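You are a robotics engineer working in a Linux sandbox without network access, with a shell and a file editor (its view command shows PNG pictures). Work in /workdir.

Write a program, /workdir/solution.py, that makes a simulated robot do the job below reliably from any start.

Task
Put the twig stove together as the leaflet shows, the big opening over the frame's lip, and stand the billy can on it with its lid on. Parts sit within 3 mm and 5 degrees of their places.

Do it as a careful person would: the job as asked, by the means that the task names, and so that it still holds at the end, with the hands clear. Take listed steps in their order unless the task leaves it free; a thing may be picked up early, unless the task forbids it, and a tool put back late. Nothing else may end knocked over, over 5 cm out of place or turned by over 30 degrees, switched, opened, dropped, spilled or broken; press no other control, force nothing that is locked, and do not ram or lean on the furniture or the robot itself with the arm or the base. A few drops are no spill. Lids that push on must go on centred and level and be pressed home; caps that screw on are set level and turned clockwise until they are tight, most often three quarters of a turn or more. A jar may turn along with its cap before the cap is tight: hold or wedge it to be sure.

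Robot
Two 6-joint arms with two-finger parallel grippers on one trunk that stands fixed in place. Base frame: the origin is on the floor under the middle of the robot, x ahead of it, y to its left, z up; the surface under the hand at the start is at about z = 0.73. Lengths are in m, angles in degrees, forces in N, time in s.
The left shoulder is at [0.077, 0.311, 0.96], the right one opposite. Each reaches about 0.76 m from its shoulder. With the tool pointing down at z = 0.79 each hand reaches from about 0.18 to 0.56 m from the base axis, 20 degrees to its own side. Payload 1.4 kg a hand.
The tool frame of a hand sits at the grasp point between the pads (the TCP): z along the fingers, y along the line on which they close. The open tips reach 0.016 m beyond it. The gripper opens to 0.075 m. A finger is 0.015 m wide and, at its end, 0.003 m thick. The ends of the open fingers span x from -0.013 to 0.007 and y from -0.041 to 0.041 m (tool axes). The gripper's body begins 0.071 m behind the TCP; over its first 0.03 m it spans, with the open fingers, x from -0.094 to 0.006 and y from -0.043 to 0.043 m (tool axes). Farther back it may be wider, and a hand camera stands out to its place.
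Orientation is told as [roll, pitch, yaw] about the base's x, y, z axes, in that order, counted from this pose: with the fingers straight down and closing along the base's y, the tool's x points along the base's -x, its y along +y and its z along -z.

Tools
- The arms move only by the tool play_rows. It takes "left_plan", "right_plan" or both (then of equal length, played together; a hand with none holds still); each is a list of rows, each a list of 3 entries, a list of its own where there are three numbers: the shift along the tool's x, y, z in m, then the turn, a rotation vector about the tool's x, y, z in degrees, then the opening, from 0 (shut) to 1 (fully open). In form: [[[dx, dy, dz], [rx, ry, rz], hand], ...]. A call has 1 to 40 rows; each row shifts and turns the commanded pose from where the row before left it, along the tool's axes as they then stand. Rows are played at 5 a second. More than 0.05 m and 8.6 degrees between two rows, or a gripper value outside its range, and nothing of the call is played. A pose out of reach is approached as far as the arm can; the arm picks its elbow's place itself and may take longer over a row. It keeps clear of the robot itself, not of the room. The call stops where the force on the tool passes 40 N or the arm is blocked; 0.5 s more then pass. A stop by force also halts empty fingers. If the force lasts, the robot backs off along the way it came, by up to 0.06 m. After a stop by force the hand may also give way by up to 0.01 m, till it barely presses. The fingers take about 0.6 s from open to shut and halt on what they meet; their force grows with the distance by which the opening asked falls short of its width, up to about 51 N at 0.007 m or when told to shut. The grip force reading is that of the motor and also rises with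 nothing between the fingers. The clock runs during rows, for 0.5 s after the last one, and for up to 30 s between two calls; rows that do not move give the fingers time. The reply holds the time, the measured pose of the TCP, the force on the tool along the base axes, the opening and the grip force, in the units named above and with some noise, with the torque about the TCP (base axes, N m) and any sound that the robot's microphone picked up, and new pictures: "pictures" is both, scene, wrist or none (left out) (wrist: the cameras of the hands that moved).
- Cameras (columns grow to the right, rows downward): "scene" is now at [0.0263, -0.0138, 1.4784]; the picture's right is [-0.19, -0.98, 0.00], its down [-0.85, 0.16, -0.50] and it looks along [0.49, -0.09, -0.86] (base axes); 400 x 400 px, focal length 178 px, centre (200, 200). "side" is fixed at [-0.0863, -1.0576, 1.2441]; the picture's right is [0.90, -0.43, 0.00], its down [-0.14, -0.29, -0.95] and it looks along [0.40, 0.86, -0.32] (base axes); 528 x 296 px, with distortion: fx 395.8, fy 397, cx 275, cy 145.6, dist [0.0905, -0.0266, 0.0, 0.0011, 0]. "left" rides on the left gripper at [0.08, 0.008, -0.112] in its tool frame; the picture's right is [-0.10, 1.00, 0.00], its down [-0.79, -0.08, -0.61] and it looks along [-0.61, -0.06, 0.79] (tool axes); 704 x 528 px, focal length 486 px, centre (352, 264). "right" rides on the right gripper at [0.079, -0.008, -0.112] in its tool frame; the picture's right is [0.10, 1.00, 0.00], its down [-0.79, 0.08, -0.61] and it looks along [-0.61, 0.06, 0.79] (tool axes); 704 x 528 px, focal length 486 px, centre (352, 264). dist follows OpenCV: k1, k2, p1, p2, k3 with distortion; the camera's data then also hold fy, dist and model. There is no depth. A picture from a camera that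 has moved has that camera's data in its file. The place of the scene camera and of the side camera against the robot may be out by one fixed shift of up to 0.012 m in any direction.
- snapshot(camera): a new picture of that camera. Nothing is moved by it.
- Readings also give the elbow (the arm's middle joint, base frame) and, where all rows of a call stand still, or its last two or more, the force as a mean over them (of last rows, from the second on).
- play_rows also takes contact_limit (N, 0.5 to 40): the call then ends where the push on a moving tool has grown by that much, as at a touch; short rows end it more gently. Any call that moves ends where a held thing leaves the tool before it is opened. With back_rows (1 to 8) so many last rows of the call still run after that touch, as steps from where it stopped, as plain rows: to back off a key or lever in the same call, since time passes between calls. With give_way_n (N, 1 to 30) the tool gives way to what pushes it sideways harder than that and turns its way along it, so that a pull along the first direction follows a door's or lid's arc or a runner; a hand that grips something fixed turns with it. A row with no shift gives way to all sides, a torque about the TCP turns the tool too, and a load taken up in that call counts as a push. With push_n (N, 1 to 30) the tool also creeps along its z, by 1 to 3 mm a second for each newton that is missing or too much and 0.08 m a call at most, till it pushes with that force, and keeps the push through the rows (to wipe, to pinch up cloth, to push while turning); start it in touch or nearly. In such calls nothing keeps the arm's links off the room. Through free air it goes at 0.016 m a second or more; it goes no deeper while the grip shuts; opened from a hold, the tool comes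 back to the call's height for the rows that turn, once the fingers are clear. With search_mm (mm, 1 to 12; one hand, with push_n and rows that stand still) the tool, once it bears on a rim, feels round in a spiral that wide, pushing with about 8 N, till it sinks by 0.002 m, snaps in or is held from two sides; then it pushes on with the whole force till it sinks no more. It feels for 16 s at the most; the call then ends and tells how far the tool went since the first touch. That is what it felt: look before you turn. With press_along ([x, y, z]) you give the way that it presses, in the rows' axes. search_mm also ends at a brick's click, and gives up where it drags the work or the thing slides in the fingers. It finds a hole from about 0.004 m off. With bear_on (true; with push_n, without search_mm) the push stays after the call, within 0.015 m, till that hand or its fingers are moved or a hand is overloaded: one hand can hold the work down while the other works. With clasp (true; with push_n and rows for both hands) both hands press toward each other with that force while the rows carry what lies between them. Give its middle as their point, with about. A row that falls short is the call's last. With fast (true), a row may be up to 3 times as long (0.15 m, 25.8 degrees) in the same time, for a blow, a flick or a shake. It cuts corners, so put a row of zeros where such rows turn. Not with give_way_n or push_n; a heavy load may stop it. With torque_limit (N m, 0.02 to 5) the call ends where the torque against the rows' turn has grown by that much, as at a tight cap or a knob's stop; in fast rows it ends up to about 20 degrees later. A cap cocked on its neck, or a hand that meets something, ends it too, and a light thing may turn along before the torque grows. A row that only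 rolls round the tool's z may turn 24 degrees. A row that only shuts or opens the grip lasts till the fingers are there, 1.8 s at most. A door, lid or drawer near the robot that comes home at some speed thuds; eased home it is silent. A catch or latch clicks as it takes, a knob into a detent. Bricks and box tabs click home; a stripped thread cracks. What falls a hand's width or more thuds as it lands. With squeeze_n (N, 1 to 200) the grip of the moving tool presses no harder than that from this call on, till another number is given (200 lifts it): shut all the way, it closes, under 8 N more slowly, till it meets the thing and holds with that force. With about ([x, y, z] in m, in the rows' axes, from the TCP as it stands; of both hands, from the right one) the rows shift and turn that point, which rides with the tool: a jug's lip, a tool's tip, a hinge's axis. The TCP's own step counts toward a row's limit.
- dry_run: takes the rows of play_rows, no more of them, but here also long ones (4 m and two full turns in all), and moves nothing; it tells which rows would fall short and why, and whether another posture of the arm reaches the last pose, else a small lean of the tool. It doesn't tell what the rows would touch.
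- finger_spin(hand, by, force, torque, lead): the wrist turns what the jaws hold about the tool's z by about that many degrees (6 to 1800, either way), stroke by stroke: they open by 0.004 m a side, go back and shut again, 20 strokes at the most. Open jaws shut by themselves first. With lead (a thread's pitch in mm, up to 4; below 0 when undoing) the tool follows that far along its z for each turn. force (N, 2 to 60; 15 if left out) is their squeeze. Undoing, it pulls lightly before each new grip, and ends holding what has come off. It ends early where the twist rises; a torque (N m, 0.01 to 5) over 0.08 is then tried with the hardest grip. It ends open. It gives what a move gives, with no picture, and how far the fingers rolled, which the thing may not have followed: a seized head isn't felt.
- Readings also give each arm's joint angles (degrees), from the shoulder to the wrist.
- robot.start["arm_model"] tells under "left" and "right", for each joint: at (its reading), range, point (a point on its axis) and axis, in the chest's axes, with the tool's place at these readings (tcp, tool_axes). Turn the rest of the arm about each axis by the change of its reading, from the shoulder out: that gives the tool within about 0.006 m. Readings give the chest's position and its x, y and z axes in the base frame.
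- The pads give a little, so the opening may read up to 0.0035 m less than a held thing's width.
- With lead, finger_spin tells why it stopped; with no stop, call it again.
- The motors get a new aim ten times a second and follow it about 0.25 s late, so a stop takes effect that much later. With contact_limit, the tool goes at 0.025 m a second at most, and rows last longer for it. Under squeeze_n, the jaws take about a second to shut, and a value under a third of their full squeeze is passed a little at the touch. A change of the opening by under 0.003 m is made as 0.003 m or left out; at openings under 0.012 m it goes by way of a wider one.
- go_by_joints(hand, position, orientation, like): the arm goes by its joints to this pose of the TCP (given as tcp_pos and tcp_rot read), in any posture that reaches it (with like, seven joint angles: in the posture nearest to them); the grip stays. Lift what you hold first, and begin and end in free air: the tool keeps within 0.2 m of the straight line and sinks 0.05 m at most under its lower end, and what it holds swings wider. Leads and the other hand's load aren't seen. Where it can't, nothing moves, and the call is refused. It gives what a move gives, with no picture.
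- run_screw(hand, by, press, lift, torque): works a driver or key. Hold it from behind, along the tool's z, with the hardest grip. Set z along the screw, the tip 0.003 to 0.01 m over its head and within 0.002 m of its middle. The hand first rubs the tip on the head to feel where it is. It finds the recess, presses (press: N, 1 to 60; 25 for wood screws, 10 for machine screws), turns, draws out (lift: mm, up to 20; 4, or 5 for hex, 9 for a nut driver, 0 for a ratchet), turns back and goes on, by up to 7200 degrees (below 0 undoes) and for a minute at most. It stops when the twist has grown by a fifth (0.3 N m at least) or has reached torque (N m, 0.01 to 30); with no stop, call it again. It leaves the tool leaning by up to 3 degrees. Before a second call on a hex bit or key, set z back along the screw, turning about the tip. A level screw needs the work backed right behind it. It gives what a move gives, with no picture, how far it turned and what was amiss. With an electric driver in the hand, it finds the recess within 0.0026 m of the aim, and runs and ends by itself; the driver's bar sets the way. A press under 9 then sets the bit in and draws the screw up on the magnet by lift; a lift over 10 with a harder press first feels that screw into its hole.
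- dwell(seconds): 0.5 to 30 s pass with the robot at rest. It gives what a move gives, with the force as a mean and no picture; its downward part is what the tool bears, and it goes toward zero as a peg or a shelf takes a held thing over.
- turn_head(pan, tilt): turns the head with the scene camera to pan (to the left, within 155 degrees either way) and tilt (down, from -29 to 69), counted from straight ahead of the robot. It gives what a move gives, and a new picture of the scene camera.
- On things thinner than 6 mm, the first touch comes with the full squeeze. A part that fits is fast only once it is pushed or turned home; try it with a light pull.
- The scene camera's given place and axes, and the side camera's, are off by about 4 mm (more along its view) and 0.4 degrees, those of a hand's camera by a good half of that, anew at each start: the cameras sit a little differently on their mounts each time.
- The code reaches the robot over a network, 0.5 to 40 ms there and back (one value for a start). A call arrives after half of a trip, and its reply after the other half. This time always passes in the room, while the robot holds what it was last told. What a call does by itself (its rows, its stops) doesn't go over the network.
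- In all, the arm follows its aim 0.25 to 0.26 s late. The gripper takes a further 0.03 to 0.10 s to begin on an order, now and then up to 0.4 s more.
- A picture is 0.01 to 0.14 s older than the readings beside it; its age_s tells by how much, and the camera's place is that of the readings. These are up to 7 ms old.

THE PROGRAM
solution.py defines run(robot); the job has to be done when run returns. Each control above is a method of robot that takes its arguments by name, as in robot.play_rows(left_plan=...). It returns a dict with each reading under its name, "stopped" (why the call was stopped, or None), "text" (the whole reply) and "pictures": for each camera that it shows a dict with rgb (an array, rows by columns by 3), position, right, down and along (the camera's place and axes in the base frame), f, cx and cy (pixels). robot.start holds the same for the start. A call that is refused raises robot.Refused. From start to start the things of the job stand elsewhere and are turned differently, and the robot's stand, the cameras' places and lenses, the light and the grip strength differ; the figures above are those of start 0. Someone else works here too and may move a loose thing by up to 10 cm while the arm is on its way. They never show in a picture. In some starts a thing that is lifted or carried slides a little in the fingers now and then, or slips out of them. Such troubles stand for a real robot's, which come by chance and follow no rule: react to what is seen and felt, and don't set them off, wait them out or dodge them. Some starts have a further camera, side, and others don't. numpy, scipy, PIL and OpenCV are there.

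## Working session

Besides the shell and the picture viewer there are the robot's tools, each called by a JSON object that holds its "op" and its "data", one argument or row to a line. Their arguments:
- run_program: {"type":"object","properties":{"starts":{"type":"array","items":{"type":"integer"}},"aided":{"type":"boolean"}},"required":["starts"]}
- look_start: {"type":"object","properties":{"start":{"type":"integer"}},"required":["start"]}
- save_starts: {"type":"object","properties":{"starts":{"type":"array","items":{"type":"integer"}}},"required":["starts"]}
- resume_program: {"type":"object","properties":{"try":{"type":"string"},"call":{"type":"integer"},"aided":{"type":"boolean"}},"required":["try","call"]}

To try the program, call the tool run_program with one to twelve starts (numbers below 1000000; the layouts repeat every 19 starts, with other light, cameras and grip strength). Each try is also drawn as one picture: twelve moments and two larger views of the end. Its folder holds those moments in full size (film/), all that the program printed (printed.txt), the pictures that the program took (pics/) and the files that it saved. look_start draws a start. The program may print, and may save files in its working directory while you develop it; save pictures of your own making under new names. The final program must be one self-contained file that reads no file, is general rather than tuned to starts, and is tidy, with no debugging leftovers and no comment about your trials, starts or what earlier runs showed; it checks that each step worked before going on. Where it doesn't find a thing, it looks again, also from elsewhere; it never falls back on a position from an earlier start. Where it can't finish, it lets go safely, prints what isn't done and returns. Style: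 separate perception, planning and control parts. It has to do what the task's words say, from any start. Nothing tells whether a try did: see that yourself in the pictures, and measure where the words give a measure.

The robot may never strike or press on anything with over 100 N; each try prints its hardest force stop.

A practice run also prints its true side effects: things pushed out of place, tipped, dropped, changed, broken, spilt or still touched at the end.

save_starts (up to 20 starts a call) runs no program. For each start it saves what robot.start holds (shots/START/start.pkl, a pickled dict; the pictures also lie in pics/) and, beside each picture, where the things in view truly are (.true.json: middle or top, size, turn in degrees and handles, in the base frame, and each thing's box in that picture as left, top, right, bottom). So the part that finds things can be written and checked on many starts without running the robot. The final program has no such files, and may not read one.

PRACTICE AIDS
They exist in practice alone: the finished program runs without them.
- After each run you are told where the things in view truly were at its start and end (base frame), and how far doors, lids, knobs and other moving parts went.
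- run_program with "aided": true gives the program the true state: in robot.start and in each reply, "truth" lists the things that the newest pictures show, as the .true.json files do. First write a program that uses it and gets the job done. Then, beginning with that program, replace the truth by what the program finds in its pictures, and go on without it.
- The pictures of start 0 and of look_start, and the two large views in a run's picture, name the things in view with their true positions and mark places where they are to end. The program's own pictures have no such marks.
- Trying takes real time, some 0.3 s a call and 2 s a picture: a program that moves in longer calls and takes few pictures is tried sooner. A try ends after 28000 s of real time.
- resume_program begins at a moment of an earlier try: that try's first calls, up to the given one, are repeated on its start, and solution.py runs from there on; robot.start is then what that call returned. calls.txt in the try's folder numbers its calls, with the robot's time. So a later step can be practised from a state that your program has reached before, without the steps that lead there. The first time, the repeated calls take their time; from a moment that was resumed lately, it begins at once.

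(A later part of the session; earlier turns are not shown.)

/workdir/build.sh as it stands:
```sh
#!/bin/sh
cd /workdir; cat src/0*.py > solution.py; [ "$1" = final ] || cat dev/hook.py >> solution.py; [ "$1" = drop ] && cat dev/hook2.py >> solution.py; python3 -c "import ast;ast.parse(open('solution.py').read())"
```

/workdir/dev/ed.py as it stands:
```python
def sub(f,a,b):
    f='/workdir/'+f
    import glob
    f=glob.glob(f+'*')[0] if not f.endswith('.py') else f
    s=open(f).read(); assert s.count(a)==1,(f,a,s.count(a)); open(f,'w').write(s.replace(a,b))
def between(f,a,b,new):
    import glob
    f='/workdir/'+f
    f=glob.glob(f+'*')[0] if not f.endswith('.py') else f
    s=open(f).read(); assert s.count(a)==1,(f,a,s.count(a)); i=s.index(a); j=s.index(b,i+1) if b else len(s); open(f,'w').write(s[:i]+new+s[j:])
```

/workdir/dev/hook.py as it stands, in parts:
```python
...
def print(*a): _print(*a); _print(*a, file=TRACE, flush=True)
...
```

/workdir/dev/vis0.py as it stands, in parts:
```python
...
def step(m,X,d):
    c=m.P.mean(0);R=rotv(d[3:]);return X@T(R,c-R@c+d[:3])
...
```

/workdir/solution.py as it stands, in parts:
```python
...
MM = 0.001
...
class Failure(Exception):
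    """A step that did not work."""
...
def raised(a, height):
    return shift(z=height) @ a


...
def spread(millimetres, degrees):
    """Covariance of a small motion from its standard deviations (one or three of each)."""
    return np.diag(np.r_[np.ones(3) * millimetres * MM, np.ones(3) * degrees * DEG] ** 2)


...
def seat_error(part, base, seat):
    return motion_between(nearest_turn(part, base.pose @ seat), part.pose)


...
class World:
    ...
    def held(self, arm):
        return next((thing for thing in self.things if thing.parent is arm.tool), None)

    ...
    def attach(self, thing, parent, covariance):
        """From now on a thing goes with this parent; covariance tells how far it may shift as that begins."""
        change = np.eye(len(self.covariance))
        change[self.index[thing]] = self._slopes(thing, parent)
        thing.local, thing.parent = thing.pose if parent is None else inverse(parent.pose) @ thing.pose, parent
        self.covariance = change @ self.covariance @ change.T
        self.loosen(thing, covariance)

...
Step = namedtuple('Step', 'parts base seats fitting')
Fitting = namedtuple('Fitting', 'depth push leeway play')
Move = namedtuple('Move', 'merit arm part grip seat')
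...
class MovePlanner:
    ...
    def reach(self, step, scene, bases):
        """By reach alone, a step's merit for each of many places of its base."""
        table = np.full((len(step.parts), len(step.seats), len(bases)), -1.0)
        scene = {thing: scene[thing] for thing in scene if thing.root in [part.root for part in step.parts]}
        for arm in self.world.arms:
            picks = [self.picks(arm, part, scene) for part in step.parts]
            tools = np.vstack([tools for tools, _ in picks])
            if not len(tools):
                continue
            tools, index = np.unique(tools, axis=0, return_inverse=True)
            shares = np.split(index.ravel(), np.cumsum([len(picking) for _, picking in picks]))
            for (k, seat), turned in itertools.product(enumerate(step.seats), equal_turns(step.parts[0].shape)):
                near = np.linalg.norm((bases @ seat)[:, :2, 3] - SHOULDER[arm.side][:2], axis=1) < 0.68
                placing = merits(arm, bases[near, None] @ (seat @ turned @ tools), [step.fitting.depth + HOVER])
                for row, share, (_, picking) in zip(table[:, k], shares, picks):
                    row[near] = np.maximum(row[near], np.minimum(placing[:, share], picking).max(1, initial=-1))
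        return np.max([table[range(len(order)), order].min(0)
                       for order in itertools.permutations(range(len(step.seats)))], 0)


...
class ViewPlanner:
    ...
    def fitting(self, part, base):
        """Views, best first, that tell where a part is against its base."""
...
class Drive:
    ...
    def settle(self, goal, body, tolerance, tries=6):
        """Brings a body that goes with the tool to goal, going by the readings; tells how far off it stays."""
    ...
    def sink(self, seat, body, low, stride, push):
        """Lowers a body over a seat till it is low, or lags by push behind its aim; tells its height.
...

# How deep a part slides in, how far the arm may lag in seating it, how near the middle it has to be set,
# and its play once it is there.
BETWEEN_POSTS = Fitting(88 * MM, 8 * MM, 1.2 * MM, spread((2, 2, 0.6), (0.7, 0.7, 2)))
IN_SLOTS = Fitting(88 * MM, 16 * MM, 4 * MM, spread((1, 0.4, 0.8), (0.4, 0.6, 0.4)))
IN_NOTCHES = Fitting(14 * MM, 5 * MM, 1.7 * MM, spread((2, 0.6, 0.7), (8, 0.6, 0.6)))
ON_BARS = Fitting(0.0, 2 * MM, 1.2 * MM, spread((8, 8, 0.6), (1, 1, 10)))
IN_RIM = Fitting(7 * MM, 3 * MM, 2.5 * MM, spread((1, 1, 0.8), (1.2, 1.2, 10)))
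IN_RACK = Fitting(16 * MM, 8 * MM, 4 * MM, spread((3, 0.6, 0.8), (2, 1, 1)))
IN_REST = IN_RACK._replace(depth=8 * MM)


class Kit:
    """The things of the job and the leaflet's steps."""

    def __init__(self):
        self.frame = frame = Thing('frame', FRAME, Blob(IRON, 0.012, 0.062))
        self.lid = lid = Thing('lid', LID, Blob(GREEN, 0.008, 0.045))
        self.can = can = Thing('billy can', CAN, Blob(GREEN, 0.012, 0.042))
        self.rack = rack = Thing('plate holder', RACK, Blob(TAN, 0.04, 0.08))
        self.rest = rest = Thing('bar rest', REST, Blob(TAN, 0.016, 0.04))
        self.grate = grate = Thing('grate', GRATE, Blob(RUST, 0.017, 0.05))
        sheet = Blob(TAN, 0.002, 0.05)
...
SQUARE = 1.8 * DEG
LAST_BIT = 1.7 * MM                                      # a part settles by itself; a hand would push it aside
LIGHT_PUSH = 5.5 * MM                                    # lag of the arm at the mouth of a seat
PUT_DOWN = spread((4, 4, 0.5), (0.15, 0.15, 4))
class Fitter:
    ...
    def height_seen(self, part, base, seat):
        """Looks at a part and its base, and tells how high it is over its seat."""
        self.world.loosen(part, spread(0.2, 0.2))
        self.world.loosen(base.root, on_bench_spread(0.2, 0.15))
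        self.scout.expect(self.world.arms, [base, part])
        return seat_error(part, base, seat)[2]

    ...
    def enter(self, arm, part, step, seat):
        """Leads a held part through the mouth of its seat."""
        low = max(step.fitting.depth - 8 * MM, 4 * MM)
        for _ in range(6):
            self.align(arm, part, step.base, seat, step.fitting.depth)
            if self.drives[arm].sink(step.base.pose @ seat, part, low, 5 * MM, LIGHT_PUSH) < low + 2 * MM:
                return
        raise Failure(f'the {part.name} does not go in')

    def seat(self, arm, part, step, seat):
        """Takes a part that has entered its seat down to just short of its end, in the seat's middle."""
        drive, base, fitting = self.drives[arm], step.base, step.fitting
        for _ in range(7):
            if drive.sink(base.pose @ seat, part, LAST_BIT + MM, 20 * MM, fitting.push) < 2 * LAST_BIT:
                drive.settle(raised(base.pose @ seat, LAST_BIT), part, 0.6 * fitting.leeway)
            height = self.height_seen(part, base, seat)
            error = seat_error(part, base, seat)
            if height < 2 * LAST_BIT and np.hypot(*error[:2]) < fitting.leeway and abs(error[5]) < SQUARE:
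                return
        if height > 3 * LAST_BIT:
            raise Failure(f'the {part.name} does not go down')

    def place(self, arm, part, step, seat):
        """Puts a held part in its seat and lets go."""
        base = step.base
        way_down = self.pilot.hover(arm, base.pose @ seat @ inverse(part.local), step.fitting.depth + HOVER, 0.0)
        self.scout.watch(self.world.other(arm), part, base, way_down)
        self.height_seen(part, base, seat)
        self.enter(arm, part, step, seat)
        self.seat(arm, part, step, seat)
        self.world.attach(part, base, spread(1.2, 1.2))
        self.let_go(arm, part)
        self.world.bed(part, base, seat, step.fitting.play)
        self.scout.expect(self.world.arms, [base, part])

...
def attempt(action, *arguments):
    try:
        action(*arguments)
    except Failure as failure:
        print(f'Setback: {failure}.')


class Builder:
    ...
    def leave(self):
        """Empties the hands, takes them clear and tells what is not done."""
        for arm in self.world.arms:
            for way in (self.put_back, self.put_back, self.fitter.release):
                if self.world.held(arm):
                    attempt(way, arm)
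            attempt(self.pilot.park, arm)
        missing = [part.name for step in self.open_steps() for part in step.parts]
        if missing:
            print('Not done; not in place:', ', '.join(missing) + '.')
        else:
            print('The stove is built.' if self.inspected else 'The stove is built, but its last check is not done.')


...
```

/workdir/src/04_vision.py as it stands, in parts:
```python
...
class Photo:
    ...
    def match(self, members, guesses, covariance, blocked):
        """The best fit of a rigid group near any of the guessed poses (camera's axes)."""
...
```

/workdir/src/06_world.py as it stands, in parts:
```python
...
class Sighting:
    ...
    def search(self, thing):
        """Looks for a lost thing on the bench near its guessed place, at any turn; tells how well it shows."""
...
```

```bash
cd /workdir; awk '/pick .* billy can/{f=1} f' runs/023_start43/trace.txt | grep -v "^ *[0-9]* *#" | cut -c1-170 | head -120
```

```text
1367  pick right billy can tilt50
1367   grasp right billy can tilt50
1367    hover right tilt50 34.0 373.3
1374    settle 2 moves -> 0.5
1381    width 6.2
1386  place right billy can  at[  0.   0. 128.]
1386   hover right tilt49 12.0 0.0
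1452   = err [ 1.6  6.1 26.8] [-1.2  1.5  2.9] TRUE [-0.9  6.3 25. ] yaw 2 tilt 3 [0, 0]
1452   align right billy can frame at[  0.   0. 128.] 0.0
1454    settle 1 moves -> 1.5
1465    = err [-2.6  1.3  9.3] [-0.1  1.7 -0.5] TRUE [-1.1  1.9  8. ] yaw 0 tilt 2 [0, 0]
1468    settle 2 moves -> 0.9
1478    = err [-0.7  2.7 11.3] [ 0.2 -0.3  0.3] TRUE [ 0.1  2.6 10. ] yaw 0 tilt 0 [0, 0]
1482    settle 3 moves -> 0.5
1487    = err [-0.6  1.2  9.9] [ 0.   0.1 -0.4] TRUE [-0.4  0.7  8. ] yaw 0 tilt 0 [0, 0]
1490    settle 2 moves -> 0.3
1491   sink from [0.2 0.2 4.1] to 4: -0.1,-1.0,3.7/1.0
1491   seat right billy can  at[  0.   0. 128.]
1492    sink from [-0.1 -1.   3.7] to 3: 0.7,-1.2,2.0/0.6
1499    settle 5 moves -> 0.6
1505    = err [-0.3  0.3  1.4] [-0.1 -0.  -3.8] TRUE [0.6 0.4 0. ] yaw 0 tilt 0 [0, 0]
1505    sink from [-0.3  0.3  1.4] to 3:
1509    settle 2 moves -> 0.6
1518    = err [-0.7  0.5  0.8] [-0.3  0.1  3.7] TRUE [1.1 1.  0. ] yaw 4 tilt 0 [0, 13]
1518    sink from [-0.7  0.5  0.8] to 3:
1528    settle 6 moves -> 2.5
1537    = err [-0.7  3.8  0.8] [ 0.2  0.1 -0.2] TRUE [-0.9  2.9  0. ] yaw 0 tilt 0 [0, 13]
1537    sink from [-0.7  3.8  0.8] to 3:
1549    settle 6 moves -> 1.6
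1559    = err [1.5 0.8 1.5] [-0.2  0.3  0.2] TRUE [ 0.3 -0.5  0. ] yaw 0 tilt 0 [4, 13]
1559    sink from [1.5 0.8 1.5] to 3:
1563    settle 2 moves -> 0.4
1571    = err [-0.6  1.6  1.5] [0.  0.3 0.1] TRUE [0.8 1.4 0. ] yaw 0 tilt 0 [2, 13]
1571    sink from [-0.6  1.6  1.5] to 3:
1582    settle 6 moves -> 3.0
1594    = err [ 2.  -1.   1.8] [-0.5 -0.   0.1] TRUE [ 2.3 -1.   0. ] yaw 0 tilt 0 [0, 13]
1594    sink from [ 2.  -1.   1.8] to 3:
1600    settle 3 moves -> 0.3
1609    = err [-0.2  1.3  1.1] [-0.2  0.1  0.1] TRUE [0.8 1.1 0. ] yaw 1 tilt 0 [0, 13]
Setback: the right arm does not reach that far.
1612  pick left billy can tilt28
1612   grasp left billy can tilt28
1612    hover left tilt28 34.0 373.3
1627    settle 2 moves -> 0.7
1632    settle 1 moves -> 1.3
1633    settle 1 moves -> 0.7
1635    width 4.3
1641  place left billy can  at[  0.   0. 128.]
1641   hover left tilt28 12.0 0.0
1660   = err [ 2.   2.  31.4] [ 0.5 -0.5 -0.3] TRUE [ 0.8  1.4 31. ] yaw 0 tilt 1 [0, 13]
1660   align left billy can frame at[  0.   0. 128.] 0.0
1663    settle 1 moves -> 0.8
1669    = err [0.1 0.1 9.3] [ 0.3 -0.4 -0.1] TRUE [-0.6 -0.6  8. ] yaw 1 tilt 1 [0, 13]
1671    settle 1 moves -> 0.6
1671   sink from [0.3 0.3 3. ] to 4:
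1671   seat left billy can  at[  0.   0. 128.]
1672    sink from [0.3 0.3 3. ] to 3: -1.0,-0.6,0.7/-0.7
1674    settle 1 moves -> 0.2
1680    = err [-0.4 -0.4  1.8] [-0.2 -0.1 -0.1] TRUE [-1.6 -0.4  1. ] yaw 1 tilt 0 [0, 13]
1683   bed True [-0.4 -0.4  0.3]
1690   = err [ 0.  -1.   0.4] [-0.5 -0.3 -0.3] TRUE [-0.6 -0.6  0. ] yaw 1 tilt 0 [1, 13]
1690  inspect
1741   = err [-0.1 -1.2  0.2] [-0.  -0.1  0. ] TRUE [-1.  -1.3  0.2] yaw 0 tilt 0 
1741   = err [ 0.1 -0.1  0.4] [ 0.1 -0.1 -0.1] TRUE [-0.   0.1  0. ] yaw 0 tilt 0 
1741   = err [ 0.3 -0.2  0.1] [-0.1 -0.  -0.1] TRUE [ 0.8 -0.4  0. ] yaw 0 tilt 0 
1741   = err [-0.4  0.   0.1] [0.1 0.  0. ] TRUE [0.3 0.9 0. ] yaw 0 tilt 0 
1741   = err [-0.2 -0.1  0.2] [-0.1 -0.  -0. ] TRUE [-0.2  0.   0. ] yaw 0 tilt 0 
1741   = err [ 0.1 -0.3  0.5] [ 0.5  0.  -0.3] TRUE [ 0.5 -0.3  0. ] yaw 0 tilt 1 
1741   = err [-0.5 -0.9  0.4] [-0.3 -0.  -0.2] TRUE [-0.6 -0.6  0. ] yaw 1 tilt 0 [1, 13]
1741  take_off billy can
1742   pick left billy can tilt28
1742    grasp left billy can tilt28
1742     hover left tilt28 34.0 373.3
1754     settle 6 moves -> 2.2
1757     settle 1 moves -> 1.2
1760     settle 2 moves -> 0.8
1762     width 4.3
1767  put_back left
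1767   hover left tilt28 12.0 0.0
1789   sink from [ 0.6  0.1 33.5] to -6: -0.1,-0.0,26.3/0.8 0.5,-0.0,17.3/-0.2 0.5,0.8,10.1/0.6 0.9,0.4,1.7/0.2 -3.2,-1.3,1.2/7.7 -3.3,-1.2,0.8/15.3
1793  relocate billy can 
1806  pick left pot bar tilt36
1806   grasp left pot bar tilt36
1806    hover left tilt38 26.0 293.3
1813    settle 1 moves -> 1.4
1820    settle 6 moves -> 2.9
1823    settle 2 moves -> 0.7
1825    width 1.5
1831  place left pot bar  at[  0.  24. 104.]
1831   hover left tilt36 26.0 0.0
1849   = err [ 3.3 -2.  46.6] [-0.1 -0.   0.3] TRUE [ 2.6 -2.5 46. ] yaw 1 tilt 0 
1849   align left pot bar frame at[  0.  24. 104.] 14.0
1853    settle 1 moves -> 1.3
1856    = err [ 1.2 -1.2 26.3] [-0.2 -0.1  0.1] TRUE [ 0.7 -2.  26. ] yaw 0 tilt 0 
1866    settle 6 moves -> 2.4
1870   sink from [ 1.5  1.9 16.2] to 6: 0.1,-0.3,11.8/0.6 -0.8,-0.6,6.7/0.5 0.5,0.2,2.7/-1.5
1870   seat left pot bar  at[  0.  24. 104.]
1872    sink from [0.5 0.2 2.7] to 3: 0.3,0.9,0.8/-0.6
1876    = err [0.3 0.6 0.6] [ 0.  -0.2 -0.1] TRUE [-0.8  0.4  0. ] yaw 0 tilt 0 
1883   bed True [0.2 0.1 0.1]
1886   = err [ 0.2  0.2 -0. ] [-0.8 -0.1 -0. ] TRUE [-0.8  0.4  0. ] yaw 0 tilt 0 
1887  pick left billy can tilt28
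1887   grasp left billy can tilt28
1887    hover left tilt28 34.0 373.3
1897    settle 1 moves -> 1.5
1899    settle 1 moves -> 1.4
1900    settle 1 moves -> 1.5
1901    width 4.3
1905  place left billy can  at[  0.   0. 128.]
1905   hover left tilt27 12.0 0.0
1928   = err [-1.2  2.6 36.3] [-0.3  0.8 -2. ] TRUE [-1.8  3.5 35. ] yaw -1 tilt 1 [8, 0]
1928   align left billy can frame at[  0.   0. 128.] 0.0
1930    settle 1 moves -> 1.4
1935    = err [-1.2 -0.  11.1] [-0.2 -0.6  1.2] TRUE [-2.6  0.2 10. ] yaw 0 tilt 0 [8, 0]
1944    settle 6 moves -> 3.2
1945   sink from [-2.5 -1.8  4.7] to 4: 1.7,1.6,3.0/0.3
1945   seat left billy can  at[  0.   0. 128.]
1947    sink from [1.7 1.6 3. ] to 3: -1.7,-2.2,1.2/-0.2
1948    settle 1 moves -> 0.6
1956    = err [-1.8 -0.2  1.3] [ 0.2  0.5 -1.4] TRUE [-1.8 -0.7  0. ] yaw -1 tilt 1 [13, 0]
```

```bash
cd /workdir; cat > dev/g3.py <<'E'
import re,glob,collections,numpy as np,os
np.set_printoptions(precision=1,suppress=True)
D=collections.defaultdict(list)
for r in sorted(glob.glob('/workdir/runs/02[0-3]_*'))+sorted(glob.glob('/workdir/runs/03[2-9]_*')):
    f=r+'/trace.txt'
    if not os.path.exists(f): f=r+'/printed.txt'
    part=None;hist=[];inseat=False
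    for l in open(f):
        m=re.match(r' *\d+ +place (left|right) (.*?)  at',l)
        if m: part=m.group(2);hist=[];after=False
        if re.match(r' *\d+ +(pick|inspect|slide|relocate)',l): part=None
        if part and 'bed ' in l: after=True
        m=re.search(r'= err \[(.*?)\] \[(.*?)\] TRUE \[(.*?)\] yaw (\S+) tilt (\S+) ?(.*)',l)
        if m and part:
            e,t=np.array(m.group(1).split(),float),np.array(m.group(3).split(),float)
            if not after and t[2]>0.5 and abs(e-t).max()<6: D[part].append(e-t)
            hist.append((t[2],m.group(6),t[:2]))
            if after and part=='billy can': print(r[-12:],len(hist),'h before release',hist[-2][0],hist[-2][2],hist[-2][1],'->',hist[-1][2],hist[-1][1])
for k,v in D.items(): v=np.array(v);print(k,len(v),v.mean(0),v.std(0))
E
python3 dev/g3.py
```

```text
/020_start15 10 h before release 3.0 [ 0.2 -1. ] [0, 0] -> [-0.7 -0.5] [0, 0]
/020_start16 6 h before release 2.0 [-0.1 -0.3] [0, 0] -> [-1.   0.1] [0, 1]
s/020_start3 7 h before release 2.0 [-0.3 -0.6] [0, 0] -> [-0.3 -0.6] [0, 2]
s/020_start4 5 h before release 2.0 [0.4 1.3] [0, 0] -> [0.5 2.3] [2, 0]
s/020_start4 7 h before release 2.0 [-1.6  1.2] [13, 0] -> [-1.6  1.2] [13, 3]
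s/020_start4 5 h before release 0.0 [-0.9 -0.9] [13, 0] -> [ 0.1 -1.1] [13, 0]
s/020_start4 4 h before release 0.0 [-0.9 -0.9] [1, 0] -> [-0.9 -0.9] [0, 0]
s/020_start5 5 h before release 2.0 [ 0.9 -0. ] [0, 0] -> [ 0.9 -0. ] [0, 0]
s/020_start7 6 h before release 0.0 [-0.6 -0.8] [0, 0] -> [-0.6 -0.8] [0, 0]
s/020_start9 8 h before release 1.0 [-1.5  0. ] [0, 0] -> [-1.5  0. ] [0, 0]
/021_start11 7 h before release 0.0 [-0.4  0.4] [0, 0] -> [-0.4  0.4] [1, 0]
/021_start12 4 h before release 1.0 [ 0.1 -0.7] [0, 0] -> [ 0.1 -0.7] [0, 0]
/021_start14 11 h before release 2.0 [ 0.1 -1.5] [0, 0] -> [ 0.8 -2.7] [0, 4]
/021_start14 7 h before release 0.0 [ 0.3 -0.5] [0, 0] -> [ 0.3 -0.5] [1, 0]
/021_start17 7 h before release 2.0 [1.1 0.2] [0, 0] -> [1.1 0.2] [0, 0]
/021_start18 7 h before release 0.0 [ 1.2 -1.1] [1, 0] -> [ 1.2 -1.1] [0, 1]
/021_start43 6 h before release 1.0 [0.8 1.1] [0, 0] -> [0.8 1.1] [0, 0]
s/021_start6 7 h before release 1.0 [0.7 1.1] [0, 0] -> [0.7 1.1] [1, 0]
s/021_start6 8 h before release 2.0 [0.6 1. ] [0, 10] -> [0.6 1. ] [0, 10]
s/021_start6 11 h before release 2.0 [0.9 0.8] [0, 0] -> [0.9 0.8] [0, 1]
s/021_start8 9 h before release 0.0 [ 0.3 -0. ] [13, 0] -> [ 0.7 -2.6] [11, 3]
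/023_start10 9 h before release 1.0 [-0.3  1.2] [0, 0] -> [-1.2  0.7] [0, 0]
/023_start13 6 h before release 2.0 [-1.3 -0.5] [0, 0] -> [-1.3 -0.5] [0, 0]
/023_start13 4 h before release 0.0 [-0.5 -0.3] [0, 0] -> [-0.5 -0.7] [0, 1]
/023_start43 4 h before release 1.0 [-1.6 -0.4] [0, 13] -> [-0.6 -0.6] [1, 13]
/023_start43 6 h before release 0.0 [-0.9 -1.6] [13, 0] -> [-0.9 -1.6] [13, 0]
/023_start43 4 h before release 1.0 [-1.6 -0.4] [0, 0] -> [-0.6 -0.6] [1, 0]
/023_start45 4 h before release 1.0 [ 0.6 -0.5] [0, 0] -> [ 0.6 -0.5] [0, 0]
/023_start45 5 h before release 0.0 [0.7 0.9] [0, 0] -> [ 1.6 -0.2] [0, 0]
/023_start45 5 h before release 0.0 [ 0.6 -0.1] [0, 0] -> [ 0.4 -1.1] [0, 0]
/023_start46 10 h before release 0.0 [-2.   0.9] [0, 0] -> [-2.   0.9] [0, 0]
/023_start47 9 h before release 1.0 [-2.5  0.4] [0, 0] -> [-2.5  0.4] [1, 2]
/023_start48 11 h before release 0.0 [-1.7  1.8] [0, 0] -> [-3.1  1.9] [0, 0]
/023_start48 7 h before release 1.0 [-0.6 -1.2] [0, 0] -> [-0.6 -1.2] [1, 0]
/023_start49 4 h before release 2.0 [-0.4  0.4] [0, 0] -> [-0.4  0.4] [0, 0]
s/023_start8 11 h before release 0.0 [-0.7  0.3] [0, 0] -> [-0.7  0.3] [0, 0]
grate 115 [-0.1  0.1  0.5] [0.6 0.6 0.6]
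vent plate 308 [-0.1 -0.4  0.3] [1.  0.8 0.8]
feed plate 98 [-0.  -0.4  0.1] [1.  0.7 0.7]
pot bar 324 [-0.   0.4 -0.1] [0.8 0.8 0.6]
billy can 173 [0.2 0.1 0.4] [1.  0.8 0.7]
lid 71 [-0.1 -0.  -0.3] [0.5 0.8 0.9]
```

```bash
cd /workdir/dev; cat > e.py <<'E'
from ed import *
sub('src/07_',"'depth push leeway play')","'depth push leeway hang play')")
between('src/09_','# How deep a part slides in','\n\nclass Kit','''# How deep a part slides in, how far the arm may lag in seating it, how near the middle it has to be set,
# how high it is let go (it settles by itself; a hand would push it aside), and its play once it is there.
BETWEEN_POSTS = Fitting(88 * MM, 8 * MM, 1.2 * MM, 1.7 * MM, spread((2, 2, 0.6), (0.7, 0.7, 2)))
IN_SLOTS = Fitting(88 * MM, 16 * MM, 4 * MM, 1.7 * MM, spread((1, 0.4, 0.8), (0.4, 0.6, 0.4)))
IN_NOTCHES = Fitting(14 * MM, 5 * MM, 1.7 * MM, 1.7 * MM, spread((2, 0.6, 0.7), (8, 0.6, 0.6)))
ON_BARS = Fitting(1.5 * MM, 2 * MM, 1.2 * MM, 3.3 * MM, spread((8, 8, 0.6), (1, 1, 10)))
IN_RIM = Fitting(7 * MM, 3 * MM, 2.5 * MM, 1.7 * MM, spread((1, 1, 0.8), (1.2, 1.2, 10)))
IN_RACK = Fitting(16 * MM, 8 * MM, 4 * MM, 1.7 * MM, spread((3, 0.6, 0.8), (2, 1, 1)))
IN_REST = IN_RACK._replace(depth=8 * MM)
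''')
sub('src/09_','''LAST_BIT = 1.7 * MM                                      # a part settles by itself; a hand would push it aside
''','')
sub('src/09_','low = max(step.fitting.depth - 8 * MM, 4 * MM)','low = max(step.fitting.depth - 8 * MM, step.fitting.hang + 2.3 * MM)')
between('src/09_','        for _ in range(7):\n            if drive.sink(','    def place(self','''        low = fitting.hang + 1.7 * MM
        for _ in range(7):
            if drive.sink(base.pose @ seat, part, fitting.hang + MM, 20 * MM, fitting.push) < low:
                drive.settle(raised(base.pose @ seat, fitting.hang), part, 0.6 * fitting.leeway)
            height = self.height_seen(part, base, seat)
            error = seat_error(part, base, seat)
            if height < low and np.hypot(*error[:2]) < fitting.leeway and abs(error[5]) < SQUARE:
                return
        if height > low + 1.7 * MM:
            raise Failure(f'the {part.name} does not go down')

''')
sub('src/09_','self.world.attach(part, base, spread(1.2, 1.2))','self.world.attach(part, base, spread((1.2, 1.2, 2), 1.2))')
between('src/09_','''        for arm in self.world.arms:
            for way in (self.put_back,''','        missing = [','''        for way, arm in itertools.product([self.put_back] * 3 + [self.fitter.release], self.world.arms):
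            if self.world.held(arm):
                attempt(way, arm)
        for arm in self.world.arms:
            attempt(self.pilot.park, arm)
''')
E
python3 e.py; cd ..; ./build.sh; grep -n LAST_BIT solution.py; cp -r src src_v7
```

```text
(no output)
```

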